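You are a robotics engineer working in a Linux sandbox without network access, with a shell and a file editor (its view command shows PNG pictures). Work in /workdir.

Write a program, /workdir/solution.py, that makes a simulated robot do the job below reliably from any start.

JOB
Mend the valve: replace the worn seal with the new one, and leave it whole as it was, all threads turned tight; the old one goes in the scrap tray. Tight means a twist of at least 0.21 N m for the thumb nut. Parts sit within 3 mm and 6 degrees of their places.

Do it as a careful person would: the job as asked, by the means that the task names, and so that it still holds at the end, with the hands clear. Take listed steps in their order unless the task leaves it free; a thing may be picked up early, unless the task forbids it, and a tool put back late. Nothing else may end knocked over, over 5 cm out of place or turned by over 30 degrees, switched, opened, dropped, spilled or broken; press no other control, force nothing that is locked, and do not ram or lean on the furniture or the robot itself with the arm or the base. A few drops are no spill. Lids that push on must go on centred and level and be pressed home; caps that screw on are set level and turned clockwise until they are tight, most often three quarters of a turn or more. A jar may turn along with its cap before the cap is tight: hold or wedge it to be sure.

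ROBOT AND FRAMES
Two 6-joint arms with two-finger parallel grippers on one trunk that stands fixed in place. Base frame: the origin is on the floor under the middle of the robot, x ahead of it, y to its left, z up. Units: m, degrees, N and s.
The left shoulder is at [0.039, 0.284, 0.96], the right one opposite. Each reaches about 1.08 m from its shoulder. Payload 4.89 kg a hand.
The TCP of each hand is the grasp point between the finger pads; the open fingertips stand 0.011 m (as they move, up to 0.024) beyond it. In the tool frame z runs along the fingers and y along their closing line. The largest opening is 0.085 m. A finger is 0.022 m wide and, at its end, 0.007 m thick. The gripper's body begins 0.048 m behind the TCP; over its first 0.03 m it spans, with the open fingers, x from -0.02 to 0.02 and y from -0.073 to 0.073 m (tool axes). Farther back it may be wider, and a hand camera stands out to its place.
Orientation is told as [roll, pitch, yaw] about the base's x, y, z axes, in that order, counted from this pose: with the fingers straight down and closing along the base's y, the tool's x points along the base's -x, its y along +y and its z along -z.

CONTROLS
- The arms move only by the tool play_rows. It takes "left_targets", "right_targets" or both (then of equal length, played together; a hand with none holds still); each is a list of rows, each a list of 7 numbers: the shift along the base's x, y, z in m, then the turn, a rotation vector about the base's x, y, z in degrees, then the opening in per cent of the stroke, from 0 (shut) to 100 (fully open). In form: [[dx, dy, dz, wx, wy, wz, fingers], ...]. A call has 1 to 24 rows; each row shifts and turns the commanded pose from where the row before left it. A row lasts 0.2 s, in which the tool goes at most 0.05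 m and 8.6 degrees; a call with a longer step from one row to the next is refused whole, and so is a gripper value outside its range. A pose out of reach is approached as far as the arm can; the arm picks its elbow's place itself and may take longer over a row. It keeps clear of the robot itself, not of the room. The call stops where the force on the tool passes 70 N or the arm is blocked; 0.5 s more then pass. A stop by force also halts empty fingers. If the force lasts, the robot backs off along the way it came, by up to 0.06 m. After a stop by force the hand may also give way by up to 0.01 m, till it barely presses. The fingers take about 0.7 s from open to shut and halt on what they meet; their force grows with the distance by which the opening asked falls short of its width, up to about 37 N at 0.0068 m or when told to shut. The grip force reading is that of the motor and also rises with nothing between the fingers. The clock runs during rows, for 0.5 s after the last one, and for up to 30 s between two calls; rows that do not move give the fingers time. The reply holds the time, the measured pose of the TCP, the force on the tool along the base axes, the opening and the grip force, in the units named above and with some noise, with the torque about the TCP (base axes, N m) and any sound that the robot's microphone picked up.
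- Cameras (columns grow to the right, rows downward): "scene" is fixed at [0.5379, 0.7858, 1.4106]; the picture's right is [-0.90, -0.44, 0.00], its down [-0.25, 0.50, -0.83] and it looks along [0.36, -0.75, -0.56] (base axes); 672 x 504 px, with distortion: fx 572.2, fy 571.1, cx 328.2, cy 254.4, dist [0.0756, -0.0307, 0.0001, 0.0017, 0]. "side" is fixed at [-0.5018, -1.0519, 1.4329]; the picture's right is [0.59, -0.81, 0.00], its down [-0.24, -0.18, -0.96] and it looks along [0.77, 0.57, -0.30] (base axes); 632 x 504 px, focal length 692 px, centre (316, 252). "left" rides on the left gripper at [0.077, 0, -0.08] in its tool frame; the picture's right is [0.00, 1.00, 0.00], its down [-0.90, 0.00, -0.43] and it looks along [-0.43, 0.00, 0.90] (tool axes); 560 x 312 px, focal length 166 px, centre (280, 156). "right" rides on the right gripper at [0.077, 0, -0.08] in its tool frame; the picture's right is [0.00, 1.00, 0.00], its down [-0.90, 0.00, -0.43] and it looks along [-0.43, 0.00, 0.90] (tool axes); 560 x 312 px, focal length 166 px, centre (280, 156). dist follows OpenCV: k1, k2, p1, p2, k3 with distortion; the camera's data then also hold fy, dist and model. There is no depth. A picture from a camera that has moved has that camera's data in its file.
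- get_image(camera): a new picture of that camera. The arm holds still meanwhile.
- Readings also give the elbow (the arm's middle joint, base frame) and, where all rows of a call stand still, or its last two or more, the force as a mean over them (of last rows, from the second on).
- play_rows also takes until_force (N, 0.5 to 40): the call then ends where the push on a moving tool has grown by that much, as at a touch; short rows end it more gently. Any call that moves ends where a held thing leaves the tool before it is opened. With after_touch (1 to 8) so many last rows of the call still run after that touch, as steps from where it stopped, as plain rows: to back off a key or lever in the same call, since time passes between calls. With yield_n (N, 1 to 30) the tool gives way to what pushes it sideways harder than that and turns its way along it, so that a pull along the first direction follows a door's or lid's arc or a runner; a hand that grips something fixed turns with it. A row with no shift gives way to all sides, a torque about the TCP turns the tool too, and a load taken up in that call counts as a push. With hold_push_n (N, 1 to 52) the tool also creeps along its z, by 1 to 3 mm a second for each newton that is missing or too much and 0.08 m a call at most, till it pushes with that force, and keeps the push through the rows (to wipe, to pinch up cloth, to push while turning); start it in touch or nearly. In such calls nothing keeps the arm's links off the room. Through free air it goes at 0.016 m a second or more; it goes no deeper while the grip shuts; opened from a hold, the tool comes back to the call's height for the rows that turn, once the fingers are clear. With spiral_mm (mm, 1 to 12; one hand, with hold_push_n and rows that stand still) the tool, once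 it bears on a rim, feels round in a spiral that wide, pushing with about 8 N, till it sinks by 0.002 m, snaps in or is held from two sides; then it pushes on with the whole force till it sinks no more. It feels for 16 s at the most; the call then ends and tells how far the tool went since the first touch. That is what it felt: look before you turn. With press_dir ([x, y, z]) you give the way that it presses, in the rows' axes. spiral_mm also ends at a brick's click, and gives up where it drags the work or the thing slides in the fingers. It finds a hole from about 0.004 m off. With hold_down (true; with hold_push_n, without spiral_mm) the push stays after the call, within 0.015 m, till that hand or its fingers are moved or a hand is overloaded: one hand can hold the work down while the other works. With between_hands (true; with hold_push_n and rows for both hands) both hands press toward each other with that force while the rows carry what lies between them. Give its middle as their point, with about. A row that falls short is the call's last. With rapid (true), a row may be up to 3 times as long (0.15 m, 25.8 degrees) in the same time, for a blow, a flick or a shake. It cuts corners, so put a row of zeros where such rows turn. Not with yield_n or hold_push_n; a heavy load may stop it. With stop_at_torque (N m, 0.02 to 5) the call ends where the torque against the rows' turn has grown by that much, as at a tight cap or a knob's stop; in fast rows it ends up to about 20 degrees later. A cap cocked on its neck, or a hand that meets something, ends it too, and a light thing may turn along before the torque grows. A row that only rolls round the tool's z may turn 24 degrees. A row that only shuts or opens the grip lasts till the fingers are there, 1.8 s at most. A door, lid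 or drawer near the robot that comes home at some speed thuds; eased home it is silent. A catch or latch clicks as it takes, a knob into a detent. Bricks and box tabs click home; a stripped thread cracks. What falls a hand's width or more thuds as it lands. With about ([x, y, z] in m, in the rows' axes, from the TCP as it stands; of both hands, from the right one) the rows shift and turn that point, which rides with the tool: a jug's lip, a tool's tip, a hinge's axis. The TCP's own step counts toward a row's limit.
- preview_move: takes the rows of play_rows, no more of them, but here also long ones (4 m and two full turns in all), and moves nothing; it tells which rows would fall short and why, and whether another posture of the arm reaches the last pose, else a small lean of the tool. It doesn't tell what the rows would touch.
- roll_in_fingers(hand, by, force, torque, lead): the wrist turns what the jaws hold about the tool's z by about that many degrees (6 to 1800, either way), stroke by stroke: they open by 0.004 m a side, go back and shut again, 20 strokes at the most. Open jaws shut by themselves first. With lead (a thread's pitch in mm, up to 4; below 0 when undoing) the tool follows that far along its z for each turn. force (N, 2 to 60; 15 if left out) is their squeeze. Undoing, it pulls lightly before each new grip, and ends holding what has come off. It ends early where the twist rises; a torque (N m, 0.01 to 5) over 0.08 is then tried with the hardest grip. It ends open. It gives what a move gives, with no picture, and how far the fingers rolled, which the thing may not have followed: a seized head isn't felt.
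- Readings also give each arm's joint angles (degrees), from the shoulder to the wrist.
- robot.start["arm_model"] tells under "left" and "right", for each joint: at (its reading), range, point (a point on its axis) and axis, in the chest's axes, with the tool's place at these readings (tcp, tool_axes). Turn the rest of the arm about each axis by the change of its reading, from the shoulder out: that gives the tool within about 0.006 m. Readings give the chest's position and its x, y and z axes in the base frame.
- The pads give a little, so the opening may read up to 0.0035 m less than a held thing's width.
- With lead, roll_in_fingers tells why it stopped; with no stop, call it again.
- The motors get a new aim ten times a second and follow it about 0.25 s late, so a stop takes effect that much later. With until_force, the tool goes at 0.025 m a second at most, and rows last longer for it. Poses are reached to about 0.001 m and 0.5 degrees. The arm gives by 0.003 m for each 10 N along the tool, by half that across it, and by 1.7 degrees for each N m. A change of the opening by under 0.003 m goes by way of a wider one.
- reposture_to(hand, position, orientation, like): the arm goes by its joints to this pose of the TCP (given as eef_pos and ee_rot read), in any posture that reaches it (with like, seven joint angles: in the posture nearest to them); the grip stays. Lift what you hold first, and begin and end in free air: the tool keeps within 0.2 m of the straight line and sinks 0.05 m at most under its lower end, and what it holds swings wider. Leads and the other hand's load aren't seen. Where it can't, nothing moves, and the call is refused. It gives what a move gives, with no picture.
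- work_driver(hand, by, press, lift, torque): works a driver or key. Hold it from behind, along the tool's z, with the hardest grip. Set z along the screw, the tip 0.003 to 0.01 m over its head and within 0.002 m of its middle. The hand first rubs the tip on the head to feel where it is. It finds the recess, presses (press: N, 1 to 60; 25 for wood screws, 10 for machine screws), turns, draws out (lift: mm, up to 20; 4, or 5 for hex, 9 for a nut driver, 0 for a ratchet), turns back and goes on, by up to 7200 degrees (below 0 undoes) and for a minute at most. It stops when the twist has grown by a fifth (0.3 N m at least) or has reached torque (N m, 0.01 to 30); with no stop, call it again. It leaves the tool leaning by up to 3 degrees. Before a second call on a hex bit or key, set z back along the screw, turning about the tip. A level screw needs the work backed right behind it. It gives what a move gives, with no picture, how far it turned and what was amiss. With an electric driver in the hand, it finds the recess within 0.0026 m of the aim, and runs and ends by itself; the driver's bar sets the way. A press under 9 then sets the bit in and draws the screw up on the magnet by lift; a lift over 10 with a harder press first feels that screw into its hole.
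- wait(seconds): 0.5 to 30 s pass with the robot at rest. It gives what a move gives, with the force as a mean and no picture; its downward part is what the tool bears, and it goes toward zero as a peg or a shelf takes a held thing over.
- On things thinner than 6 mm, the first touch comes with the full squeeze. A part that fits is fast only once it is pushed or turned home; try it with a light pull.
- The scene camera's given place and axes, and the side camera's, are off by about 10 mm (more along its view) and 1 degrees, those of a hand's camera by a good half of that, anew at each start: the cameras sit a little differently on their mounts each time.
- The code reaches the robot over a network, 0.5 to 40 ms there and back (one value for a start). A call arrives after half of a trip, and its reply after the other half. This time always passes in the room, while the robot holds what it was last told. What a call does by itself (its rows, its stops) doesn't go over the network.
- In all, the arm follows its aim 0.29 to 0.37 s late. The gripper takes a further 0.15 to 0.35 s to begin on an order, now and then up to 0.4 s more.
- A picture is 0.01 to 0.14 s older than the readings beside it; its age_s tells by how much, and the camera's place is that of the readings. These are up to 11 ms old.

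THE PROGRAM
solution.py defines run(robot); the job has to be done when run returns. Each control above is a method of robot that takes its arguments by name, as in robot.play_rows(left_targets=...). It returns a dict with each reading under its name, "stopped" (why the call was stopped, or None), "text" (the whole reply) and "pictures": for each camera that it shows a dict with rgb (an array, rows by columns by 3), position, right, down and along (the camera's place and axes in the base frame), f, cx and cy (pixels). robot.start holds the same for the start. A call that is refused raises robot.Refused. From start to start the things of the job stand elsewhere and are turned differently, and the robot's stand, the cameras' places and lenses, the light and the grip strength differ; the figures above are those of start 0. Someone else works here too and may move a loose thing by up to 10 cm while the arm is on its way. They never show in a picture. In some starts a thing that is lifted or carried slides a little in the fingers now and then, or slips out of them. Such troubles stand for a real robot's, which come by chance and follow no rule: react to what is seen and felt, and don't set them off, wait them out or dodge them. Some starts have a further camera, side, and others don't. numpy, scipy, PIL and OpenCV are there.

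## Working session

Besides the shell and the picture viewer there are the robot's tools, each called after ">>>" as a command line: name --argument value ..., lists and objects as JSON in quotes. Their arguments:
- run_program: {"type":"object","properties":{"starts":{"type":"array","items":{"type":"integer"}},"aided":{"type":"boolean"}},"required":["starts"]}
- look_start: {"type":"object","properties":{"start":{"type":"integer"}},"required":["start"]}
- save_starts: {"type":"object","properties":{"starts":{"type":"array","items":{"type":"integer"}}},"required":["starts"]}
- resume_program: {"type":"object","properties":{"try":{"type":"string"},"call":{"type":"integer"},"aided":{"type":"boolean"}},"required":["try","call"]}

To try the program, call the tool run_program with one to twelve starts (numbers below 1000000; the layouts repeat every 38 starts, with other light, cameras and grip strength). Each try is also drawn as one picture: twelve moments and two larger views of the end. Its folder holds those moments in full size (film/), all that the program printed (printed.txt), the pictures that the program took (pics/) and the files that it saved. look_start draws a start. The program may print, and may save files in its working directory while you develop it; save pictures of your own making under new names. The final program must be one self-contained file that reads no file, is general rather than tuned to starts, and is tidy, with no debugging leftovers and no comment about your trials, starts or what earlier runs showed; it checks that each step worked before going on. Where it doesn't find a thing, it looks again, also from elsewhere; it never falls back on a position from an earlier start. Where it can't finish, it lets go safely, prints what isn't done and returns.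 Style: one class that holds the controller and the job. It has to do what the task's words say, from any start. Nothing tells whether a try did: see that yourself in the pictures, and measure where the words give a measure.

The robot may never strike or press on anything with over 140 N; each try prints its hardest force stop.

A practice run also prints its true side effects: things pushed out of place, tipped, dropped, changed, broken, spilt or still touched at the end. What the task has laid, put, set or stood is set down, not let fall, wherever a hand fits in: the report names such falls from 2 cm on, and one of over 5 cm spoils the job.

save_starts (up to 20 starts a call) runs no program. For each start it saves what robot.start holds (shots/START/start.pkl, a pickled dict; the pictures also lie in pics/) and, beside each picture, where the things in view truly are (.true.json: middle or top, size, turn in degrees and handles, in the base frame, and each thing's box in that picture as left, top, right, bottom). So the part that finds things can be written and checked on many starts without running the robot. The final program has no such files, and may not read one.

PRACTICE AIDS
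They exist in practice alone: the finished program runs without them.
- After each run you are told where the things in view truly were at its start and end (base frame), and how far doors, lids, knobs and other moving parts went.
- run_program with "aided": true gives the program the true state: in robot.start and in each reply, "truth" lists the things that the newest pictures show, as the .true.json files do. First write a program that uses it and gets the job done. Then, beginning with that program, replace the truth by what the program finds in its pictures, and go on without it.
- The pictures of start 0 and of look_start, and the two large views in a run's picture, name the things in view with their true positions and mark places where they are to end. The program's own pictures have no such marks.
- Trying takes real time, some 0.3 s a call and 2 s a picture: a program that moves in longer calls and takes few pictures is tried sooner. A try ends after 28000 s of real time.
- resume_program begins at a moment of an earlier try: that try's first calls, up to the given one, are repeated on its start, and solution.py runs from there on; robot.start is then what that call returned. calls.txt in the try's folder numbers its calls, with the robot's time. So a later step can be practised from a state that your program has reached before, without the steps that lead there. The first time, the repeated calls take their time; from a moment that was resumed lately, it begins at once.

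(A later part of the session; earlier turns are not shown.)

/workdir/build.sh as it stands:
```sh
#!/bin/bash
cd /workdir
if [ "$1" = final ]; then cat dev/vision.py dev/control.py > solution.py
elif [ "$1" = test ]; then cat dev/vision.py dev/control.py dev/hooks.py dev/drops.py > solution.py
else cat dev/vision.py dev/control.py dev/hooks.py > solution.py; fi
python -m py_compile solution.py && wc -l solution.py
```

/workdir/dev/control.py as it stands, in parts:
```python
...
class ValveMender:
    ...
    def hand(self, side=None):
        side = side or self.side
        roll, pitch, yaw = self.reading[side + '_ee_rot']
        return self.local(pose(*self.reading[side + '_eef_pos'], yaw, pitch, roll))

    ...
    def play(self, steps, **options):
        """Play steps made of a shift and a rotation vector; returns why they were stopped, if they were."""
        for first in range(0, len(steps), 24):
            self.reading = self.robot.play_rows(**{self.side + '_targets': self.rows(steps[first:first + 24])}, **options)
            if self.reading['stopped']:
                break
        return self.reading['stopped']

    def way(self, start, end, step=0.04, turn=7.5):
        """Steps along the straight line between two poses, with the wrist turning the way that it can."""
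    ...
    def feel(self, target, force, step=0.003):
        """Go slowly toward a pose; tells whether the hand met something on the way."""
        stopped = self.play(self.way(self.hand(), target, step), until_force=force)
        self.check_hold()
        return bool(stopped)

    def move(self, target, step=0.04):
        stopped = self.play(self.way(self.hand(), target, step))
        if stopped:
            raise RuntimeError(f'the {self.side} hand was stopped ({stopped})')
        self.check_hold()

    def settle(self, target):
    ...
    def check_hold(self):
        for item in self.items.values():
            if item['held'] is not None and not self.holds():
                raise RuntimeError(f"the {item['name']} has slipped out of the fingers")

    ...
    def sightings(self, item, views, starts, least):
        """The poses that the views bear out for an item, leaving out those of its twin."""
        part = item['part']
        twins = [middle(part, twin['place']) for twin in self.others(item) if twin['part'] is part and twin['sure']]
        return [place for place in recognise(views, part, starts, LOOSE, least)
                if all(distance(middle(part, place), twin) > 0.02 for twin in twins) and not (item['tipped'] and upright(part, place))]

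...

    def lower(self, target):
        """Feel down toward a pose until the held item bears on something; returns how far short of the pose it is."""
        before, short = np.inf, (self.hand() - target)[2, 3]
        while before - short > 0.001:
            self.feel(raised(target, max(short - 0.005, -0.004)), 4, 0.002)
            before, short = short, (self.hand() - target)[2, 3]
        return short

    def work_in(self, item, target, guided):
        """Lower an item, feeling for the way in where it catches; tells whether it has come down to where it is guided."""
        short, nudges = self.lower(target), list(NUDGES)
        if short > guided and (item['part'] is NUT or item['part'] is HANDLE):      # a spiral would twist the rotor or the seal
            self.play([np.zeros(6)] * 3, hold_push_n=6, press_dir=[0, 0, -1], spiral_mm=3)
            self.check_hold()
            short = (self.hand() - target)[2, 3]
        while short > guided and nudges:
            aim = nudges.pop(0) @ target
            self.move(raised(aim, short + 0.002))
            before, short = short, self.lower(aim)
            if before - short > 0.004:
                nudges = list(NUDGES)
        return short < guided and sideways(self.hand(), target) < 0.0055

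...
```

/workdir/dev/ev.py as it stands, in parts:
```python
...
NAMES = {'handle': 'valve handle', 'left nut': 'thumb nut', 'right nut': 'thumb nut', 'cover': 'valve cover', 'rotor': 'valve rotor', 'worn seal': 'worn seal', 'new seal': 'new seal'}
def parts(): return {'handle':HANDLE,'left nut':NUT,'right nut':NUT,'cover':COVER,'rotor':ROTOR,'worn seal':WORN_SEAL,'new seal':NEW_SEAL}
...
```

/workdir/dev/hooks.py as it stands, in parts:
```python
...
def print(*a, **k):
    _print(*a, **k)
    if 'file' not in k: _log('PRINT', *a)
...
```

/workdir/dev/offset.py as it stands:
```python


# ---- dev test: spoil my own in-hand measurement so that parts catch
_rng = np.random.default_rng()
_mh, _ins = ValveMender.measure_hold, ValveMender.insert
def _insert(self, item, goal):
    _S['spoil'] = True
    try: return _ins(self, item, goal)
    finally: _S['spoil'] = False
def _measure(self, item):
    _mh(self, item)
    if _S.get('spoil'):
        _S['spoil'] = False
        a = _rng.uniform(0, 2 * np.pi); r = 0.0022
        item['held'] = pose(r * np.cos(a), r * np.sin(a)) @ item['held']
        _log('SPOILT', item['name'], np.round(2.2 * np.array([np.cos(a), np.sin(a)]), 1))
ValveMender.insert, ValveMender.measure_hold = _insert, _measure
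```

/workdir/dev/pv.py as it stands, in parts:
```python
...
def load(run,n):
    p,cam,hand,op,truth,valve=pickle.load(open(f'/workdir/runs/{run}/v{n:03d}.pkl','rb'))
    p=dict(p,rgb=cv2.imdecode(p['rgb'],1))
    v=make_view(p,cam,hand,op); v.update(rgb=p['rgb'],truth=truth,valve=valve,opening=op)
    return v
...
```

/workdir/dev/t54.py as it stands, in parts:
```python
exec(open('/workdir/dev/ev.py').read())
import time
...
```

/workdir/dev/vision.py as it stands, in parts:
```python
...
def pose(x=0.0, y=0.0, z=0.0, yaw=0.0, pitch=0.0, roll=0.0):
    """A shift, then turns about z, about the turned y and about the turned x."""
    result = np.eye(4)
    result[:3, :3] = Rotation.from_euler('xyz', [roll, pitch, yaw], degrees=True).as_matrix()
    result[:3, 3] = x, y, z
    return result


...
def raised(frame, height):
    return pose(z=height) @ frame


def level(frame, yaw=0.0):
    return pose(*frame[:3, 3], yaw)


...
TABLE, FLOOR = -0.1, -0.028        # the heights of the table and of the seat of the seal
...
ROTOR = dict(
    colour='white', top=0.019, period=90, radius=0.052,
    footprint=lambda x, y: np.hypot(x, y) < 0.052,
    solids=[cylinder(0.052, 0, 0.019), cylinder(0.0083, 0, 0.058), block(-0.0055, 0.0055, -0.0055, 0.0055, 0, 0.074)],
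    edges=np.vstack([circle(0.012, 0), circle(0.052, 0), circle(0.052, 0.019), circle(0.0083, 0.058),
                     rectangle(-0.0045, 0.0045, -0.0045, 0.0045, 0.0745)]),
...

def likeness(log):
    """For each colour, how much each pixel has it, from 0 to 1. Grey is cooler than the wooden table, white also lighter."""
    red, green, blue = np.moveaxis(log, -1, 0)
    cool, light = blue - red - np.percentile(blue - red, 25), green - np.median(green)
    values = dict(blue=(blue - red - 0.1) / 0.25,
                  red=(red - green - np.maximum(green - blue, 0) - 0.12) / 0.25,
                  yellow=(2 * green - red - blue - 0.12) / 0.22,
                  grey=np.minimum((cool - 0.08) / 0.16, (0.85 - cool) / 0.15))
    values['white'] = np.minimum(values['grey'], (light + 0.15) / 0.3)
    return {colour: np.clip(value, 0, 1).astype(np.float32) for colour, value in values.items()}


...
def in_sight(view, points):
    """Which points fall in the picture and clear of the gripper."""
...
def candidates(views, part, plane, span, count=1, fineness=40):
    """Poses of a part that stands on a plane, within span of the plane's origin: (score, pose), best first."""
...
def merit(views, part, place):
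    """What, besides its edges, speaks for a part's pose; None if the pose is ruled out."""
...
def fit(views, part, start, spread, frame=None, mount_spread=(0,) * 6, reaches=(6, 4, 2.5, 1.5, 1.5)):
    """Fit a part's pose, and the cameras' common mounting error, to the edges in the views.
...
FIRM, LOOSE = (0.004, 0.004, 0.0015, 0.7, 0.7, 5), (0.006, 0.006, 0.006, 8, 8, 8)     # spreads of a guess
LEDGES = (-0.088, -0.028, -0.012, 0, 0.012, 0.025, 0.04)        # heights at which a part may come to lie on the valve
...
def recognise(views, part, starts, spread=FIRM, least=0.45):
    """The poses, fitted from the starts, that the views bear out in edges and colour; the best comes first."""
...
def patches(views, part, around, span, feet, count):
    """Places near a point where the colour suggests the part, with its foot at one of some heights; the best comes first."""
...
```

View /workdir/v1.png

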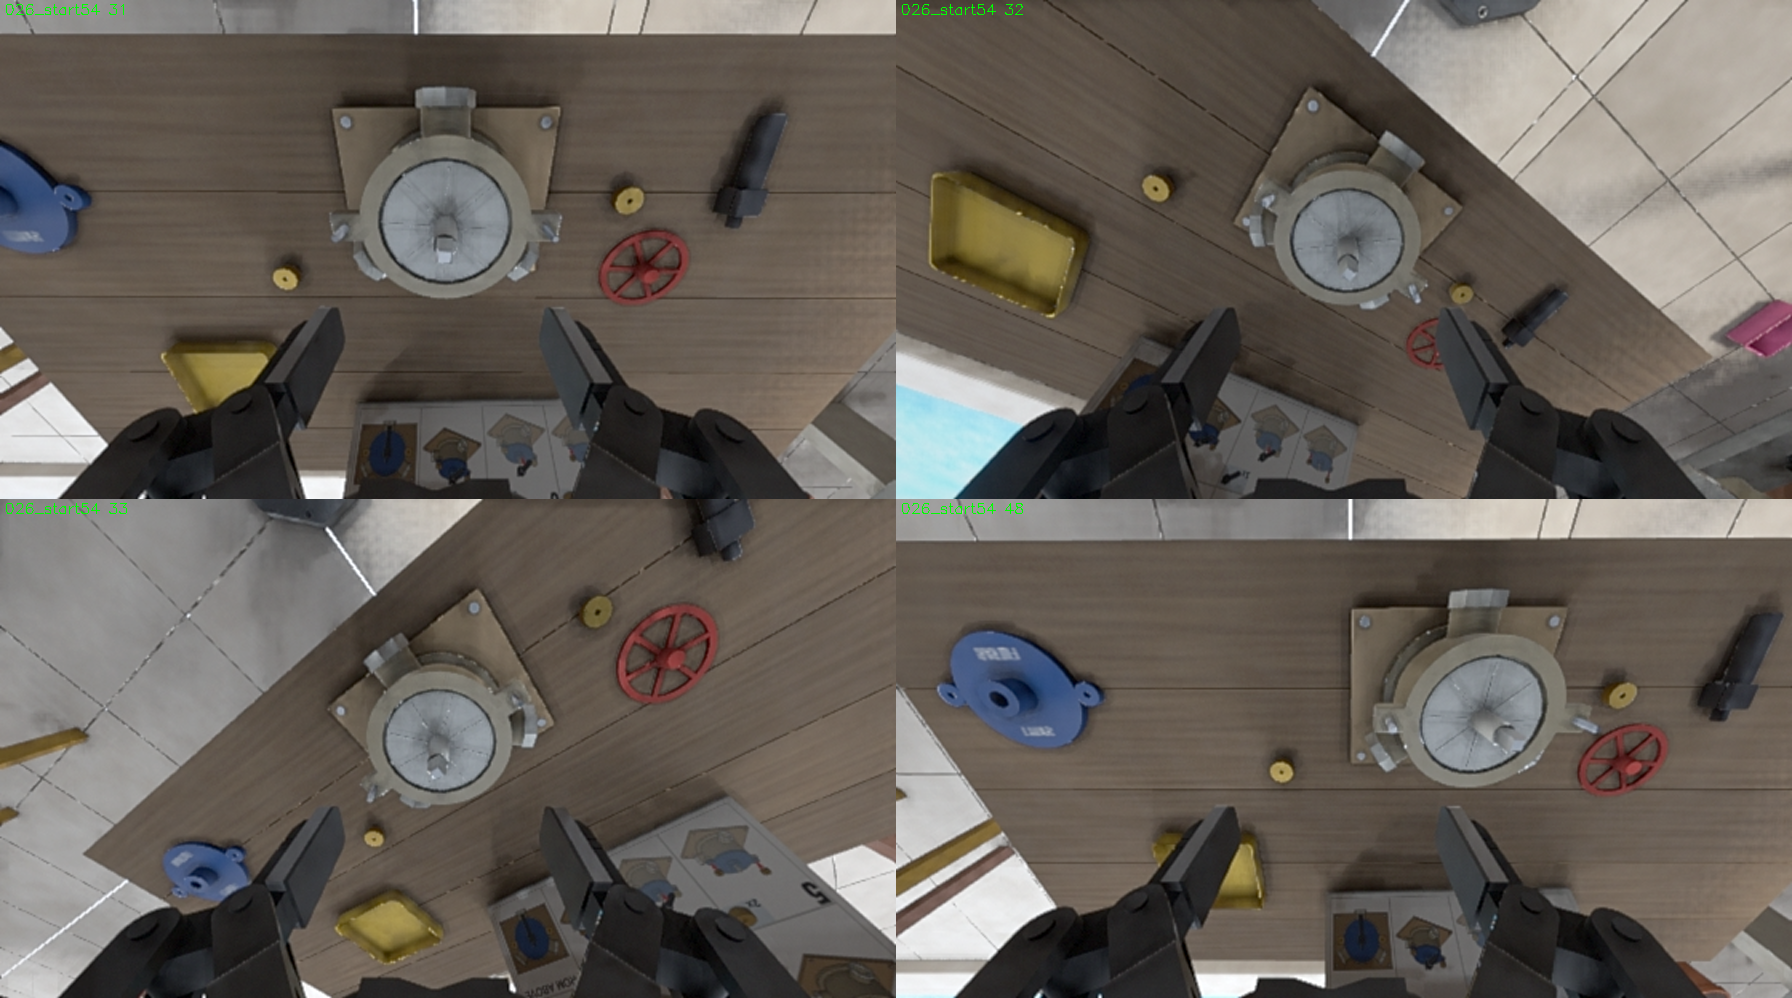

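```bash
cd /workdir && cat dev/pv.py; sed -n 40,60p dev/t54.py
```

```text
import sys,pickle
sys.path.insert(0,'/workdir/dev')
exec(open('/workdir/dev/vt.py').read())
def load(run,n):
    p,cam,hand,op,truth,valve=pickle.load(open(f'/workdir/runs/{run}/v{n:03d}.pkl','rb'))
    p=dict(p,rgb=cv2.imdecode(p['rgb'],1))
    v=make_view(p,cam,hand,op); v.update(rgb=p['rgb'],truth=truth,valve=valve,opening=op)
    return v
def show(items,cols=2,sc=1.6,g=.75,out='/workdir/v1.png'):
    ims=[]
    for run,n in items:
        im=cv2.resize(((load(run,n)['rgb']/255.)**g*255).astype('uint8'),None,fx=sc,fy=sc,interpolation=cv2.INTER_CUBIC)
        cv2.putText(im,f'{run} {n}',(4,14),0,0.5,(0,255,0),1); ims.append(im)
    sheet(ims,cols,(ims[0].shape[1],ims[0].shape[0]),out)
if __name__=='__main__':
    run=sys.argv[1]; show([(run,int(n)) for n in sys.argv[2:]])
            if F:
                e=(F[0]@pose(z=CZ[name]))[:3,3]-tc if tc is not None else np.ones(3)
                ok=near and norm(e)<.005 and abs(lean_of(F[0])-tilt)<6
                print(run,ns[0],name,'near' if near else 'far ','OK   ' if ok else 'WRONG',e*1000,'lean %.0f/%s'%(lean_of(F[0]),tilt),'ov %.2f'%np.mean([overlap(v,part,F[0]) for v in views]),'%.0fs'%t,flush=True)
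            elif near: print(run,ns[0],name,'near MISS ',(c-tc)*1000,tilt,'%.0fs'%t,flush=True)
if __name__=='__main__': run_all(sys.argv[1].split(','),sys.argv[2:])
```

```bash
cd /workdir && cat > dev/t61.py <<'EOF'
exec(open('/workdir/dev/ev.py').read())
np.set_printoptions(precision=1,suppress=True,linewidth=200)
def six(T): return np.r_[T[:3,3]*1000,Rotation.from_matrix(T[:3,:3]).as_rotvec(degrees=True)]
home=pose(z=-.023)
for ns in ([31],[32],[33],[32,33],[39,40],[44,45],[49,50]):
    V=[load('026_start54',n) for n in ns]
    for sp,nm in ((FIRM,'firm'),(LOOSE,'loose')):
        p,_,s=fit(V,ROTOR,home,sp,frame=level(home)); print(ns,nm,six(p),round(s,2),merit(V,ROTOR,p))
    P=patches(V,ROTOR,(0,0),.05 if len(V)>1 else .13,[TABLE,*LEDGES],3 if len(V)>1 else 5); print('   patches',[six(p)[:3] for p in P])
    print('   scores',[(f,[round(float(c[0]),2) for c in candidates(V,ROTOR,pose(z=f),.05)]) for f in LEDGES])
v=load('026_start54',32); cv2.imwrite('v2.png',np.hstack([v['likeness']['white'],v['likeness']['grey']])*255)
EOF
python dev/t61.py
```

```text
[31] firm [  0.9   0.  -23.9   0.1   0.1  -3.9] 0.84 0.6905371
[31] loose [  1.8  -0.  -26.3   0.3  -0.3   0.9] 0.85 0.69385046
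   patches [array([-18.2,   3.9,  40. ]), array([-15.6,   0. ,  25. ]), array([-6.5, -7.8, 12. ]), array([-18.2,  -2.6,   0. ]), array([-16.9,   0. , -12. ])]
   scores [(-0.088, [0.27]), (-0.028, [0.43]), (-0.012, [0.45]), (0, [0.46]), (0.012, [0.53]), (0.025, [0.6]), (0.04, [0.61])]
[32] firm [  1.    0.9 -23.7  -0.1  -0.1   4.7] 0.84 0.66434294
[32] loose [  2.4   1.8 -27.2  -0.4  -0.5   0.5] 0.85 0.66613925
   patches [array([-20.8, -14.3,  40. ]), array([-13. ,  -9.1,  25. ]), array([-3.9, -6.5, 12. ]), array([ -1.3, -13. ,   0. ]), array([-16.9,  -2.6, -12. ])]
   scores [(-0.088, [0.31]), (-0.028, [0.42]), (-0.012, [0.43]), (0, [0.46]), (0.012, [0.51]), (0.025, [0.59]), (0.04, [0.62])]
[33] firm [  0.8  -0.7 -23.9   0.2   0.   -5.6] 0.86 0.6736515
[33] loose [  2.2  -1.7 -27.5   0.2  -0.9  -2.6] 0.85 0.6742025
   patches [array([-19.5,  15.6,  40. ]), array([-11.7,  10.4,  25. ]), array([-3.9,  5.2, 12. ]), array([-11.7,  15.6,   0. ]), array([-16.9,   5.2, -12. ])]
   scores [(-0.088, [0.28]), (-0.028, [0.44]), (-0.012, [0.46]), (0, [0.48]), (0.012, [0.53]), (0.025, [0.61]), (0.04, [0.63])]
[32, 33] firm [ -0.7   0.1 -22.9   0.2  -0.3  -0.2] 0.72 0.6659348
[32, 33] loose [ -0.6   0.1 -22.8   0.2  -0.8  -2.2] 0.74 0.66570306
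   patches [array([-11.7,   2.6,  25. ]), array([-3.9,  2.6, 12. ]), array([-16.9,   3.9,  40. ])]
   scores [(-0.088, [0.25]), (-0.028, [0.4]), (-0.012, [0.43]), (0, [0.45]), (0.012, [0.52]), (0.025, [0.53]), (0.04, [0.48])]
[39, 40] firm [  0.3   0.1 -22.9   0.3   0.2  -8.1] 0.79 0.6465914
[39, 40] loose [ -0.1   0.  -23.    0.7  -0.1   7.3] 0.72 0.6473086
   patches [array([-13. ,   1.3,  25. ]), array([-20.8,  -5.2,  40. ]), array([-5.2, -1.3, 12. ])]
   scores [(-0.088, [0.24]), (-0.028, [0.37]), (-0.012, [0.42]), (0, [0.43]), (0.012, [0.48]), (0.025, [0.52]), (0.04, [0.5])]
[44, 45] firm [  0.4   0.2 -23.6  -0.4   0.1  -5.5] 0.7 0.6647861
[44, 45] loose [ -1.    0.1 -22.5   0.   -0.1  -1.2] 0.72 0.662305
   patches [array([-10.4,   9.1,  25. ]), array([-3.9,  7.8, 12. ]), array([-16.9,  10.4,  40. ])]
   scores [(-0.088, [0.27]), (-0.028, [0.41]), (-0.012, [0.43]), (0, [0.45]), (0.012, [0.52]), (0.025, [0.54]), (0.04, [0.49])]
[49, 50] firm [ -0.2   0.3 -22.8   0.1  -0.3   0.1] 0.64 0.7096552
[49, 50] loose [ -0.5   0.3 -22.6   0.2  -0.2  -1. ] 0.65 0.70907676
   patches [array([-6.5,  3.9, 12. ]), array([0. , 1.3, 0. ]), array([-13.,   0.,  25.])]
   scores [(-0.088, [0.22]), (-0.028, [0.46]), (-0.012, [0.44]), (0, [0.52]), (0.012, [0.53]), (0.025, [0.46]), (0.04, [0.37])][ WARN:0@7.239] global loadsave.cpp:1063 imwrite_ Unsupported depth image for selected encoder is fallbacked to CV_8U.
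```

```bash
cd /workdir && cat > dev/t62.py <<'EOF'
exec(open('/workdir/dev/ev.py').read())
import collections
HOME={'handle':pose(z=.0333,pitch=-2),'left nut':pose(y=.08,z=.009),'cover':pose(),'rotor':pose(z=-.023),'worn seal':pose(z=-.028),'new seal':pose(z=-.028)}
CZ={'handle':(-.028,0,.046),'left nut':(0,.08,.017),'cover':(0,0,.0145),'rotor':(0,0,.015),'worn seal':(0,0,-.018),'new seal':(0,0,-.018)}
cnt=collections.Counter(); fp=collections.defaultdict(list)
for d in sorted(sum([glob.glob(f'/workdir/runs/{r}_start*') for r in sys.argv[1:]],[])):
    run=d.split('/')[-1]
    for f in sorted(glob.glob(d+'/v*.pkl'))[17:]:
        n=int(f[-7:-4]); v=load(run,n)
        if not in_sight(v,np.zeros((1,3)))[0]: continue
        L=inv(v['valve'])
        for name,h in HOME.items():
            there=any(t['name']==NAMES[name] and norm((L@pose(*t['centre']))[:3,3]-CZ[name])<.045 for t in v['truth'] or [])
            F=recognise([v],parts()[name],[h],LOOSE,.5)
            cnt[name,there,bool(F)]+=1
            if F and not there: fp[name].append((run,n,round(float(fit([v],parts()[name],F[0],FIRM,frame=level(F[0]))[2]),2),round(float(merit([v],parts()[name],F[0]) or 0),2),(F[0][:3,3]*1000).round().tolist()))
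for k in sorted(cnt): print(k,cnt[k])
for k,v in fp.items(): print(k,len(v),v[:12])
EOF
time python dev/t62.py 025 026
```

```text
('cover', False, False) 190
('cover', True, False) 8
('cover', True, True) 247
('handle', False, False) 390
('handle', True, False) 12
('handle', True, True) 43
('left nut', False, False) 236
('left nut', True, False) 33
('left nut', True, True) 176
('new seal', False, False) 171
('new seal', True, False) 255
('new seal', True, True) 19
('rotor', False, False) 114
('rotor', True, False) 274
('rotor', True, True) 57
('worn seal', False, False) 399
('worn seal', False, True) 2
('worn seal', True, False) 4
('worn seal', True, True) 40
worn seal 2 [('025_start46', 30, 0.5, 0.14, [2.0, -0.0, -21.0]), ('025_start46', 43, 0.52, 0.16, [1.0, 1.0, -20.0])]
real	1m23.987s
user	1m21.497s
sys	0m0.780s
```

```bash
cd /workdir && awk '/> insert new seal/,/> release new seal/' runs/026_start55/log.txt | sed -E 's/STOP stopped in row ([0-9]+).*/STOP\1/; s/until_force/uf/; s/op .*\/[0-9]+//' | cut -c1-140 | sed -n 8,60p
```

```text
  481.7    measure_hold new seal held [  0.3   0.  -29.8   0.   -0.3  -0.1] [(0.73, -1), (0.72, 0.99), (0.68, -1), (0.65, -1), 10] truth yaw
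  481.7    SPOILT new seal [ 0.8 -2.1]
  482.8    play  1  l [-1.2  1.4 33.1 -0.1 -0.   0.1] F[0.2, 0.4, 0.7] T[-0.01, -0.04, -0.04]   
  484.0    play  3 {'uf': 4} l [ 0.8  0.6 26.8 -0.   0.6  0.1] F[-1.1, -1.4, 1.4] T[-0.02, 0.02, -0.04]   
  485.3    play  3 {'uf': 4} l [-0.2  1.1 21.8 -0.   0.1  0.1] F[-0.8, -2.4, 1.3] T[-0.03, 0.01, -0.02]   
  486.7    play  3 {'uf': 4} l [-0.5  1.4 18.9 -0.2  0.1  0.1] F[0.6, -3.4, -0.1] T[-0.03, 0.0, 0.03]  STOP3
  488.0    play  3 {'uf': 4} l [-0.4  0.9 18.  -0.   0.3  0.1] F[-0.3, -3.3, 0.1] T[-0.14, -0.01, 0.08]  STOP3
  488.8    play  1  l [-0.4  1.  18.6 -0.1  0.5  0.5] F[3.3, -5.7, -3.7] T[-0.38, -0.17, 0.0]   
  490.0    play  3 {'uf': 4} l [-0.4  1.1 18.9 -0.3  0.2  0.6] F[0.8, -4.6, 0.1] T[-0.07, 0.03, 0.02]  STOP3
  490.9    play  1  l [-0.9  1.1 19.5 -0.4  0.4 -0. ] F[3.1, -11.0, -3.5] T[-0.42, -0.19, 0.19]   
  492.1    play  3 {'uf': 4} l [-0.5  1.  19.2 -0.1  0.6  0.1] F[0.2, -2.3, -0.5] T[0.02, -0.01, 0.01]  STOP3
  492.9    play  1  l [-0.4  1.3 19.8 -0.5  0.5  0.2] F[0.3, -5.8, -3.3] T[-0.28, -0.05, 0.05]   
  494.1    play  3 {'uf': 4} l [-0.5  1.3 19.9 -0.4  0.3  0.1] F[0.2, -3.5, -1.1] T[-0.15, 0.01, 0.06]  STOP3
  494.9    play  1  l [-0.7  1.4 20.3 -0.2 -0.2  0.9] F[5.9, -10.0, -2.7] T[-0.39, -0.19, -0.16]   
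  496.1    play  3 {'uf': 4} l [-0.4  1.2 20.1 -0.   0.3  1.2] F[0.4, -1.7, 0.4] T[0.01, 0.0, 0.02]  STOP3
  496.9    play  1  l [-1.1  1.2 20.6 -0.4 -0.   0.4] F[2.9, -6.2, -0.8] T[-0.19, -0.15, 0.15]   
  498.0    play  3 {'uf': 4} l [-1.2  1.2 20.8 -0.6 -0.1  0.2] F[3.8, -5.2, -0.4] T[-0.15, -0.1, 0.05]  STOP3
  498.9    play  1  l [-1.2  0.6 21.5  0.   0.3 -0.1] F[5.7, -8.0, -3.8] T[-0.31, -0.29, 0.1]   
  500.1    play  3 {'uf': 4} l [-1.   0.7 21.5  0.   0.4 -0.1] F[4.4, -3.9, -1.9] T[-0.13, -0.17, 0.05]  STOP3
  501.1    play  1  l [-1.   0.7 21.8  0.1  0.5 -0.4] F[4.2, -9.5, -3.0] T[-0.36, -0.17, 0.26]   
  502.4    play  3 {'uf': 4} l [-1.   0.7 22.  -0.1  0.4 -0.8] F[3.7, -6.8, -0.5] T[-0.2, -0.11, 0.13]  STOP3
  503.3    play  1  l [-0.8  1.1 22.4 -0.1  0.5 -0.2] F[2.2, -10.7, -5.3] T[-0.55, -0.19, 0.08]   
  504.3    play  3 {'uf': 4} l [-0.5  0.9 22.3  0.1  0.8 -0.1] F[-0.2, -2.0, -0.2] T[-0.03, -0.02, 0.03]  STOP3
  505.1    play  1  l [-1.   1.2 23.2 -0.6  0.1 -0.3] F[2.5, -8.5, -1.9] T[-0.31, -0.08, -0.02]   
  506.3    play  3 {'uf': 4} l [-0.9  1.2 23.3 -0.7  0.2 -0. ] F[-0.5, -1.6, 0.3] T[-0.02, 0.0, 0.01]  STOP3
  507.2    play  1  l [-0.9  1.6 25.  -0.8  0.1  2.1] F[3.9, -6.6, -3.0] T[-0.29, -0.09, -0.13]   
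  508.4    play  3 {'uf': 4} l [-0.7  1.  22.7  0.4  0.3  2.9] F[0.6, -3.6, 1.9] T[0.02, 0.02, -0.02]   
  509.8    play  3 {'uf': 4} l [-1.   1.1 19.7  0.1  0.5  2.7] F[1.6, -3.6, -0.5] T[-0.08, -0.04, 0.07]  STOP3
  511.0    play  3 {'uf': 4} l [-0.9  1.3 18.9 -0.   0.6  2.7] F[-0.2, -3.8, -2.0] T[-0.16, -0.07, 0.04]  STOP3
  511.9    play  1  l [-1.3  1.  20.8 -0.3 -0.1  0.5] F[1.9, -6.7, -4.1] T[-0.34, -0.15, 0.21]   
  512.9    play  3 {'uf': 4} l [-0.9  0.9 20.5  0.1  0.2  0.4] F[0.5, -3.3, -1.3] T[-0.12, -0.06, 0.04]  STOP3
  513.8    play  1  l [-0.5  1.3 21.2 -0.3  0.7  0.1] F[-0.8, -9.6, -3.5] T[-0.39, -0.03, 0.22]   
  514.9    play  3 {'uf': 4} l [-0.1  1.2 21.2 -0.2  0.9  0.1] F[-0.3, -1.9, -1.2] T[-0.04, -0.04, 0.02]  STOP3
  515.7    play  1  l [-1.1  1.4 22.2 -0.9  0.  -0.1] F[5.6, -6.7, -3.5] T[-0.33, -0.22, -0.16]   
  516.9    play  3 {'uf': 4} l [-0.7  1.1 21.7 -0.2  0.3  0.3] F[0.8, -3.4, -1.5] T[-0.13, 0.0, 0.02]  STOP3
  517.8    play  1  l [-0.7  1.2 22.7 -0.1  0.4  1.1] F[4.1, -8.2, -4.7] T[-0.45, -0.16, -0.08]   
  518.8    play  3 {'uf': 4} l [-0.7  1.1 22.8 -0.   0.4  1.2] F[-0.5, -1.3, -0.7] T[-0.05, 0.07, 0.0]  STOP3
  519.6    play  1  l [-1.6  1.1 23.5 -0.5 -0.   0.3] F[4.1, -4.7, -4.3] T[-0.26, -0.23, 0.08]   
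  520.8    play  3 {'uf': 4} l [-1.5  1.1 23.6 -0.4 -0.   0.3] F[3.3, -4.7, -2.1] T[-0.2, -0.2, 0.05]  STOP3
  521.6    play  1  l [-1.3  0.6 25.1  0.3  0.5 -0.2] F[3.3, -4.2, -2.6] T[-0.22, -0.2, 0.01]   
  522.8    play  3 {'uf': 4} l [-1.1  0.9 25.1  0.1  0.5 -0.1] F[0.1, -3.6, -0.4] T[-0.13, -0.04, 0.04]  STOP3
  523.6    play  1  l [-1.5  1.3 26.  -0.5  0.2 -0.5] F[2.0, -5.9, -3.4] T[-0.26, -0.12, 0.09]   
  524.8    play  3 {'uf': 4} l [-1.1  1.1 25.5  0.1  0.6 -0.6] F[0.8, -3.5, 0.1] T[-0.07, -0.04, 0.04]  STOP3
  525.6    play  1  l [-0.6  1.2 25.9 -0.2  0.7 -0.4] F[-3.2, -8.9, -1.8] T[-0.36, 0.09, 0.25]   
  526.8    play  3 {'uf': 4} l [-0.5  0.9 25.6  0.1  0.5 -0.3] F[-0.6, -1.4, -0.6] T[0.0, -0.03, 0.0]  STOP3
  527.6    play  1  l [-0.5  1.4 26.4 -0.7  0.5 -0.1] F[0.4, -10.6, -3.1] T[-0.41, -0.04, -0.11]   
  528.8    play  3 {'uf': 4} l [-0.5  1.4 26.4 -0.8  0.4 -0. ] F[-1.8, -2.3, -0.3] T[-0.04, 0.0, 0.03]  STOP3
  529.6    play  1  l [-0.8  1.4 28.1 -0.2  0.2  2.5] F[2.4, -3.4, -1.8] T[-0.15, -0.06, -0.09]   
  531.1    play  3 {'uf': 4} l [-0.9  1.3 24.  -0.   0.3  2.7] F[0.4, -2.6, 0.5] T[-0.05, -0.01, 0.04]  STOP3
  532.5    play  3 {'uf': 4} l [-0.7  1.4 21.8 -0.1  0.3  2.6] F[1.9, -2.9, -1.6] T[-0.11, -0.06, -0.01]  STOP3
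  533.6    play  3 {'uf': 4} l [-0.8  1.4 21.8 -0.1  0.2  2.7] F[-0.3, -3.2, 0.2] T[-0.09, -0.01, 0.01]  STOP3
  534.4    play  1  l [-1.5  1.1 23.6 -0.3  0.4  0.2] F[2.1, -6.5, -3.1] T[-0.33, -0.16, 0.13]   
  535.6    play  3 {'uf': 4} l [-1.   1.3 23.6 -0.2  0.5  0.4] F[1.2, -6.7, -0.8] T[-0.21, -0.04, 0.1]  STOP3
```

```bash
cd /workdir && python - <<'EOF'
p='dev/control.py'; s=open(p).read()
old=s[s.index("    def lower(self, target):"):s.index("    def work_in(self")]
new='''    def lower(self, target):
        """Feel down toward a pose, giving way sideways, until the held item bears on something; returns the height left."""
        before, short = np.inf, (self.hand() - target)[2, 3]
        while before - short > 0.001:
            self.feel(raised(target, max(short - 0.005, -0.004)), 4, 0.002)
            push = self.valve[self.side][:3, :2].T @ self.reading[self.side + '_force']
            if norm(push) > 2:
                target = pose(*0.0007 * push / norm(push)) @ target
            before, short = short, (self.hand() - target)[2, 3]
        return short

'''
s=s.replace(old,new)
s=s.replace('''        stopped = self.play(self.way(self.hand(), target, step))
        if stopped:
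            raise RuntimeError(f'the {self.side} hand was stopped ({stopped})')
        self.check_hold()
''','''        stopped = self.play(self.way(self.hand(), target, step))
        self.check_hold()
        if stopped:
            raise RuntimeError(f'the {self.side} hand was stopped ({stopped})')
''')
s=s.replace('''        """The poses that the views bear out for an item, leaving out those of its twin."""''','''        """The poses that the views bear out for an item, at the starts or at home, leaving out those of its twin."""''')
s=s.replace("recognise(views, part, starts, LOOSE, least)","recognise(views, part, starts + [item['home']], LOOSE, least)")
open(p,'w').write(s)
EOF
grep -n "move(self, target" -A6 dev/control.py; grep -n "step)" dev/control.py | head; cat dev/vision.py dev/control.py dev/hooks.py dev/offset.py > solution.py && python -m py_compile solution.py
```

```text
114:    def move(self, target, step=0.04):
115-        stopped = self.play(self.way(self.hand(), target, step))
116-        self.check_hold()
117-        if stopped:
118-            raise RuntimeError(f'the {self.side} hand was stopped ({stopped})')
119-
120-    def settle(self, target):
110:        stopped = self.play(self.way(self.hand(), target, step), until_force=force)
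115:        stopped = self.play(self.way(self.hand(), target, step))
```

>>> run_program --starts '[58,59,60,61,62,63]' --aided true

```text
start 58: the program ran to its end; ended at 1034 s after 647 calls; force stops 0; side effects: none; picture: runs/027_start58/film.png
truly, at the start (base frame, m): new seal middle [0.733, 0.239, 0.75], turned 9.0 degrees; valve cover middle [0.75, 0.0, 0.854], turned -90.0 degrees; valve handle middle [0.722, 0.0, 0.886], turned -90.0 degrees; thumb nut middle [0.75, 0.08, 0.857], turned -90.0 degrees; thumb nut middle [0.75, -0.08, 0.857], turned -90.0 degrees; scrap tray top [1.04, -0.33, 0.744], turned -90.0 degrees
truly, at the end (base frame, m): new seal middle [0.751, -0.001, 0.822], turned 30.0 degrees; valve cover middle [0.751, 0.0, 0.854], turned -90.0 degrees; valve handle middle [0.723, 0.001, 0.886], turned -90.0 degrees; thumb nut middle [0.75, 0.08, 0.857], turned -35.0 degrees; thumb nut middle [0.75, -0.08, 0.857], turned 14.0 degrees; worn seal middle [1.035, -0.331, 0.754], turned -90.0 degrees; scrap tray top [1.039, -0.331, 0.744], turned -90.0 degrees
The valve is mended.
time 1033.7 pictures 57

start 59: the program ran to its end; ended at 1071 s after 686 calls; force stops 0; side effects: none; picture: runs/027_start59/film.png
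truly, at the start (base frame, m): new seal middle [0.849, 0.193, 0.75], turned -175.0 degrees; valve cover middle [0.75, -0.05, 0.854], turned -90.0 degrees; valve handle middle [0.722, -0.05, 0.886], turned -90.0 degrees; thumb nut middle [0.75, 0.03, 0.857], turned -90.0 degrees; thumb nut middle [0.75, -0.13, 0.857], turned -90.0 degrees; scrap tray top [1.04, -0.38, 0.744], turned -90.0 degrees
truly, at the end (base frame, m): new seal middle [0.749, -0.051, 0.822], turned -150.0 degrees; valve cover middle [0.749, -0.051, 0.854], turned -90.0 degrees; valve handle middle [0.721, -0.051, 0.886], turned -90.0 degrees; thumb nut middle [0.75, 0.03, 0.857], turned 101.0 degrees; thumb nut middle [0.75, -0.13, 0.857], turned 151.0 degrees; worn seal middle [1.03, -0.38, 0.754], turned -90.0 degrees; scrap tray top [1.04, -0.381, 0.744], turned -90.0 degrees
Trouble: the cover has slipped out of the fingers.
The valve is mended.
time 1071.0 pictures 61

start 60: the program ran to its end; ended at 946 s after 564 calls; force stops 0; side effects: none; picture: runs/027_start60/film.png
truly, at the start (base frame, m): new seal middle [0.963, 0.391, 0.75], turned 108.0 degrees; valve cover middle [0.75, 0.05, 0.854], turned -90.0 degrees; valve handle middle [0.722, 0.05, 0.886], turned -90.0 degrees; thumb nut middle [0.75, 0.13, 0.857], turned -90.0 degrees; thumb nut middle [0.75, -0.03, 0.857], turned -90.0 degrees; scrap tray top [1.04, -0.28, 0.744], turned -90.0 degrees
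truly, at the end (base frame, m): new seal middle [0.75, 0.049, 0.822], turned 90.0 degrees; valve cover middle [0.749, 0.049, 0.854], turned -90.0 degrees; valve handle middle [0.721, 0.05, 0.886], turned -90.0 degrees; thumb nut middle [0.75, 0.13, 0.857], turned 105.0 degrees; thumb nut middle [0.75, -0.03, 0.857], turned 110.0 degrees; worn seal middle [1.028, -0.281, 0.754], turned -90.0 degrees; scrap tray top [1.04, -0.281, 0.744], turned -90.0 degrees
The valve is mended.
time 945.9 pictures 57

start 61: the program ran to its end; ended at 1152 s after 732 calls; force stops 0; side effects: none; picture: runs/027_start61/film.png
truly, at the start (base frame, m): new seal middle [0.875, 0.31, 0.75], turned 38.0 degrees; valve cover middle [0.75, 0.1, 0.854], turned -90.0 degrees; valve handle middle [0.722, 0.1, 0.886], turned -90.0 degrees; thumb nut middle [0.75, 0.18, 0.857], turned -90.0 degrees; thumb nut middle [0.75, 0.02, 0.857], turned -90.0 degrees; scrap tray top [1.04, -0.23, 0.744], turned -90.0 degrees
truly, at the end (base frame, m): new seal middle [0.75, 0.099, 0.822], turned 31.0 degrees; valve cover middle [0.75, 0.099, 0.854], turned -90.0 degrees; valve handle middle [0.722, 0.1, 0.886], turned -90.0 degrees; thumb nut middle [0.75, 0.18, 0.857], turned 151.0 degrees; thumb nut middle [0.75, 0.02, 0.857], turned 147.0 degrees; worn seal middle [1.035, -0.231, 0.754], turned -90.0 degrees; scrap tray top [1.04, -0.23, 0.744], turned -90.0 degrees
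Trouble: the rotor has slipped out of the fingers.
Trouble: the left nut has slipped out of the fingers.
Trouble: the right nut has slipped out of the fingers.
The valve is mended.
time 1152.2 pictures 77

start 62: the program ran to its end; ended at 1078 s after 668 calls; force stops 0; side effects: none; picture: runs/027_start62/film.png
truly, at the start (base frame, m): new seal middle [0.947, 0.212, 0.75], turned 173.0 degrees; valve cover middle [0.75, -0.05, 0.854], turned -90.0 degrees; valve handle middle [0.722, -0.05, 0.886], turned -90.0 degrees; thumb nut middle [0.75, 0.03, 0.857], turned -90.0 degrees; thumb nut middle [0.75, -0.13, 0.857], turned -90.0 degrees; scrap tray top [1.04, -0.38, 0.744], turned -90.0 degrees
truly, at the end (base frame, m): new seal middle [0.75, -0.05, 0.822], turned 147.0 degrees; valve cover middle [0.749, -0.05, 0.854], turned -90.0 degrees; valve handle middle [0.722, -0.049, 0.886], turned -90.0 degrees; thumb nut middle [0.75, 0.03, 0.857], turned 102.0 degrees; thumb nut middle [0.75, -0.13, 0.857], turned -161.0 degrees; worn seal middle [1.035, -0.379, 0.754], turned -90.0 degrees; scrap tray top [1.04, -0.381, 0.744], turned -90.0 degrees
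Trouble: the fingers did not close on the cover.
The valve is mended.
time 1078.2 pictures 61

start 63: the program ran to its end; ended at 1242 s after 734 calls; force stops 0; side effects: none; picture: runs/027_start63/film.png
truly, at the start (base frame, m): new seal middle [0.976, 0.391, 0.75], turned 16.0 degrees; valve cover middle [0.75, 0.0, 0.854], turned -90.0 degrees; valve handle middle [0.722, 0.0, 0.886], turned -90.0 degrees; thumb nut middle [0.75, 0.08, 0.857], turned -90.0 degrees; thumb nut middle [0.75, -0.08, 0.857], turned -90.0 degrees; scrap tray top [1.04, -0.33, 0.744], turned -90.0 degrees
truly, at the end (base frame, m): new seal middle [0.75, 0.001, 0.822], turned 28.0 degrees; valve cover middle [0.751, 0.0, 0.854], turned -90.0 degrees; valve handle middle [0.722, 0.001, 0.886], turned -90.0 degrees; thumb nut middle [0.75, 0.08, 0.857], turned 172.0 degrees; thumb nut middle [0.75, -0.08, 0.857], turned -78.0 degrees; worn seal middle [1.032, -0.331, 0.754], turned -91.0 degrees; scrap tray top [1.04, -0.33, 0.744], turned -90.0 degrees
Trouble: the right nut has slipped out of the fingers.
Trouble: the right nut has slipped out of the fingers.
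Trouble: the cover has slipped out of the fingers.
Trouble: the fingers did not close on the rotor.
The valve is mended.
time 1241.5 pictures 70
```

```bash
cd /workdir && python dev/t60.py 027; cp -r dev dev_bak9; grep -h tighten runs/026*/log.txt runs/027*/log.txt | awk '{print $NF}' | sort | uniq -c
```

```text
new seal 6
  28 28 28 28 28 28 28 28 28 28 28 28 0 | 27 28 28 28 28 28 28 28 28 27 28 -0 -0 | 28 27 28 27 27 -0 -0 | 28 28 28 28 28 28 0 -0 | 28 27 28 27 21 18 17 16 15 19 22 23 25 28 30 1 -0 -0 | 27 27 28 28 27 27 27 27 27 27 27 27 28 19 19 20 20 22 25 25 26 27 22 21 24 23 21 21 23 23 23 24 24 24 23 10
rotor 7
  1 | 14 14 14 13 13 0 0 | 2 1 |  | 0 0 | 0 0 | 0
cover 7
  50 35 35 35 35 35 35 35 23 24 1 |  | 50 34 34 23 23 23 5 1 1 | 50 20 17 16 14 11 0 | 49 35 34 34 34 34 34 34 34 34 9 0 0 | 23 23 16 14 10 0 0 | 34 34 34 34 34 34 34 34 34 0
nut 13
  9 9 S1 | 10 S2 | 10 S2 | 9 9 S1 | 9 9 S1 | 9 9 S1 | 8 9 S0 |  | 8 8 S-1 | 8 8 S0 | 8 8 S1 | 9 9 S1 | 9 9 S0
handle 6
  19 19 S1 | 12 1 1 | 17 S1 | 18 S1 | 16 1 | 17 S1
      4 0.31
      4 0.32
      1 0.33
      2 0.34
      4 0.35
      5 0.36
      1 0.37
      2 0.38
      1 0.39
```

```bash
cd /workdir && ./build.sh final && python - <<'EOF'
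import ast,re,collections
src=open('solution.py').read(); t=ast.parse(src)
names=[n.name for n in ast.walk(t) if isinstance(n,ast.FunctionDef)]+[x.id for n in t.body if isinstance(n,ast.Assign) for tg in n.targets for x in ast.walk(tg) if isinstance(x,ast.Name)]
for n in names:
    c=len(re.findall(r'\b'+n+r'\b',src))
    if c<2: print('unused',n)
L=src.split('\n'); print(collections.Counter(min(len(l)//10*10,140) for l in L if len(l)>=110))
for i,l in enumerate(L):
    if len(l)>130: print(i+1,len(l),l.strip()[:60])
# params unused
for f in ast.walk(t):
    if isinstance(f,ast.FunctionDef):
        used={n.id for n in ast.walk(f) if isinstance(n,ast.Name) and isinstance(n.ctx,ast.Load)}
        for a in f.args.args:
            if a.arg not in used and a.arg!='self': print('unused arg',f.name,a.arg)
        for n in ast.walk(f):
            if isinstance(n,ast.Name) and isinstance(n.ctx,ast.Store) and n.id not in used and n.id!='_': print('unused local',f.name,n.id)
EOF
grep -n "self.move(.*, 0\.[0-9]*)$" solution.py | head; python -m pyflakes solution.py 2>&1 | head -3
```

```text
1396 solution.py
unused __init__
Counter({110: 64, 120: 43, 130: 10, 140: 2})
210 132 lever_grips = grips(pose(-0.035, 0, 0.0167, roll=-roll) @ po
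359 133 matrix = np.array([[picture['f'], 0, picture['cx'] - 0.5], [
407 142 faces = [apply(plane, np.column_stack([x.ravel(), y.ravel(),
601 133 places = [(score, place @ pose(z=thickness, pitch=flip) @ po
863 136 seal['place'] = next(iter(recognise([view], NEW_SEAL, patche
869 132 beside = item['home'] if item['part'] is NUT else seal['plac
900 135 if all(distance(middle(part, place), twin) > 0.02 for twin i
932 138 on_table, on_valve = patches_on_table(view, part, 0.25), pat
990 143 taken = cKDTree(np.vstack([outline(TRAY, self.tray)] + [outl
995 136 return min(spots, key=lambda spot: distance(spot, wish) + 20
python3.13: No module named pyflakes
```

```bash
cd /workdir && for f in dev/vision.py dev/control.py; do echo == $f; awk 'length>120 {print FNR": "$0}' $f; done; python -c "import black" 2>&1 | tail -1
```

```text
== dev/vision.py
141:         solids.append(block(-0.0125, 0.0125, *sorted([side * (gap - 0.0012), side * (gap + 0.011)]), tip - 0.0015, 0.05))
151:         (0, 0.011, gap + 0.007), (0.025, 0.011, gap + 0.011), (0.05, 0.016, gap + 0.032), (0.08, 0.021, 0.053 + 0.55 * gap),
186:     return [dict(frame=frame @ pose(yaw=turn) @ pose(shift), width=width, rightings=rightings, tilts=tilts) for turn in turns]
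192:         pose(yaw=yaw) @ pose(radius - 0.016, 0, thickness / 2, pitch=90), thickness, (90, -90), SIDE_TIPS, tilts=(0, 15, -20))]
197:     return grips(frame, width, [0], TURNS_OVER, tilts=(0, -20, -55)) + grips(frame, width, [180], TURNS_OVER, tilts=(0, 25, 45))
201:     """A way in which a part can lie: its pose on a level support, its grips and the turns to try when looking for it."""
210:     lever_grips = grips(pose(-0.035, 0, 0.0167, roll=-roll) @ pose(z=-0.002), 0.018, (0, 180), SIDE_TIPS if abs(roll) == 90 else ())
226:     edges=np.vstack([circle(0.0144, 0.017), circle(0.0029, 0.017), circle(0.0144, 0.006), circle(0.008, 0), circle(0.0029, 0)]),
234:     edges=np.vstack([circle(0.068, 0), circle(0.068, 0.009), circle(0.02, 0.029), circle(0.0097, 0), circle(0.0097, 0.029)]
264:           handle_lie(-90, 0.0147, 4.3), handle_lie(180, 0.0132, 1.5, end_grips(pose(-0.068, 0, 0.0225, pitch=180), 0.018))])
276:     edges=np.vstack([circle(0.068, 0.009)] + [circle(radius, 0.026, y=y) for y in STUDS for radius in (0.0142, 0.0033)]))
306:     """The pose of a part that is turned like attitude, with its lowest point at the height of a spot, over that spot."""
339:     """For each colour, how much each pixel has it, from 0 to 1. Grey is cooler than the wooden table, white also lighter."""
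352:     camera[:3, :3] = Rotation.from_matrix(np.column_stack([picture['right'], picture['down'], picture['along']])).as_matrix()
359:     matrix = np.array([[picture['f'], 0, picture['cx'] - 0.5], [0, picture.get('fy', picture['f']), picture['cy'] - 0.5], [0, 0, 1]])
407:     faces = [apply(plane, np.column_stack([x.ravel(), y.ravel(), np.full(x.size, part[face])])) for face in ('top', 'bottom') if face in part]
462:     tones = sample(view['tone'], project(view, apply(face, np.vstack([np.zeros(3), circle(0.0105, 0)[:, :3]])))[None])[0].mean(1)
545:     support = np.sum(np.minimum(4 * trust, 1) * np.exp(-(misses(values) / 0.8) ** 2)) / max(len(trust), 0.3 * len(part['edges']))
571:     """Places near a point where the colour suggests the part, with its foot at one of some heights; the best comes first."""
598:         planes = [pose(*around) @ slant @ pose(z=depth - thickness) for depth in np.arange(-0.048, 0.049, 0.012) if facing]
601:     places = [(score, place @ pose(z=thickness, pitch=flip) @ pose(z=-thickness / 2)) for score, place in found for flip in (0, 180)]
602:     best = ranked((score + np.mean([overlap(view, part, place) for view in views]), place) for score, place in places)[:32]
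== dev/control.py
21: NUDGES = [pose()] + [pose(size * x, size * y, 0, size * yaw) for size in (1, 2)      # tried in turn where a part catches
51:         self.mount = {side: inv(self.hand(side)) @ self.local(camera_of(robot.start['pictures'][side])) for side in OUTWARD}
56:         self.items = {name: dict(item, name=name, place=None, sure=True, tipped=False, held=None) for name, item in ITEMS.items()}
92:             self.reading = self.robot.play_rows(**{self.side + '_targets': self.rows(steps[first:first + 24])}, **options)
105:                  * Rotation.from_rotvec(lean * share, degrees=True) * leans[0] for share in np.linspace(0, 1, count + 1)]
106:         return [[*shift / count, *(after * before.inv()).as_rotvec(degrees=True)] for before, after in zip(turns, turns[1:])]
204:                 views.append(make_view(picture, camera, camera @ inv(self.mount[name]) if name in OUTWARD else None, STROKE))
250:         """Look over the table on each side for the scrap tray and the new seal, and share the parts out between the hands."""
258:                         self.tray = next(iter(recognise([view], TRAY, patches_on_table(view, TRAY, 0.35), least=0.55)), None)
260:                         seal['place'] = next(iter(recognise([view], NEW_SEAL, patches_on_table(view, NEW_SEAL, 0.3), least=0.55)), None)
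266:             beside = item['home'] if item['part'] is NUT else seal['place'] if item['name'] in ('new seal', 'handle') else self.tray
288:                 place = fit(views, part, standing, (0.002, 0.002, 0, 0, 0, 2), frame=level(standing), reaches=(3, 2, 1.5))[0]
297:                 if all(distance(middle(part, place), twin) > 0.02 for twin in twins) and not (item['tipped'] and upright(part, place))]
329:             on_table, on_valve = patches_on_table(view, part, 0.25), patches([view], part, (0, 0), 0.13, LEDGES, 12 if part is NUT else 5)
364:         rare = [pose(x, 0, z, 0, pitch) for x in (-0.005, 0, 0.005) for z in (0, -0.006) for pitch in range(-30, 31, 15)]
387:         taken = cKDTree(np.vstack([outline(TRAY, self.tray)] + [outline(thing['part'], thing['place']) for thing in self.others(item)])[:, :2])
392:         return min(spots, key=lambda spot: distance(spot, wish) + 20 * max(0, 0.033 - taken.query(outline(part, spot)[:, :2])[0].min()))
421:                         cost += abs(tilt - 5) + sum(0.04 * lean_of(hand) ** 2 + 0.3 * abs(self.wrist(hand)) for hand in hands)
459:         if self.feel(grasp @ pose(z=0.028), 8, 0.005) or self.feel(grasp, 6, 0.005) and distance(self.hand(), grasp) > 0.003:
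470:         """Close on the rotor's square end, turning the hand until the flats lie on the pads; returns the hand's pose."""
484:         grasp, at_home = place @ inv(held), sideways(place, item['home']) < 0.008 and distance(place, item['home']) < 0.03
494:         item['tipped'] = part is HANDLE and not at_home and 0.023 < self.opening() < 0.0268     # its hub is wider than high
541:         under, over = (0.008, 0.006) if lean_of(goal) < 15 else (0.06, 0.02)      # what is turned over may swing in the fingers
551:         """Feel down toward a pose, giving way sideways, until the held item bears on something; returns the height left."""
562:         """Lower an item, feeling for the way in where it catches; tells whether it has come down to where it is guided."""
564:         if short > guided and (item['part'] is NUT or item['part'] is HANDLE):      # a spiral would twist the rotor or the seal
605:         """Move an item to its goal, first laying it better on the table if need be, until it is seen to have arrived."""
757:                    lambda place: sideways(place, home) < 0.003 and self.sits(item, place, raised(home, THREAD / 2), 0.007))
781:         steps += [(f'take off the {name}', self.take_off, name) for name in ('handle', 'right nut', 'left nut', 'cover', 'rotor')]
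ModuleNotFoundError: No module named 'black'
```

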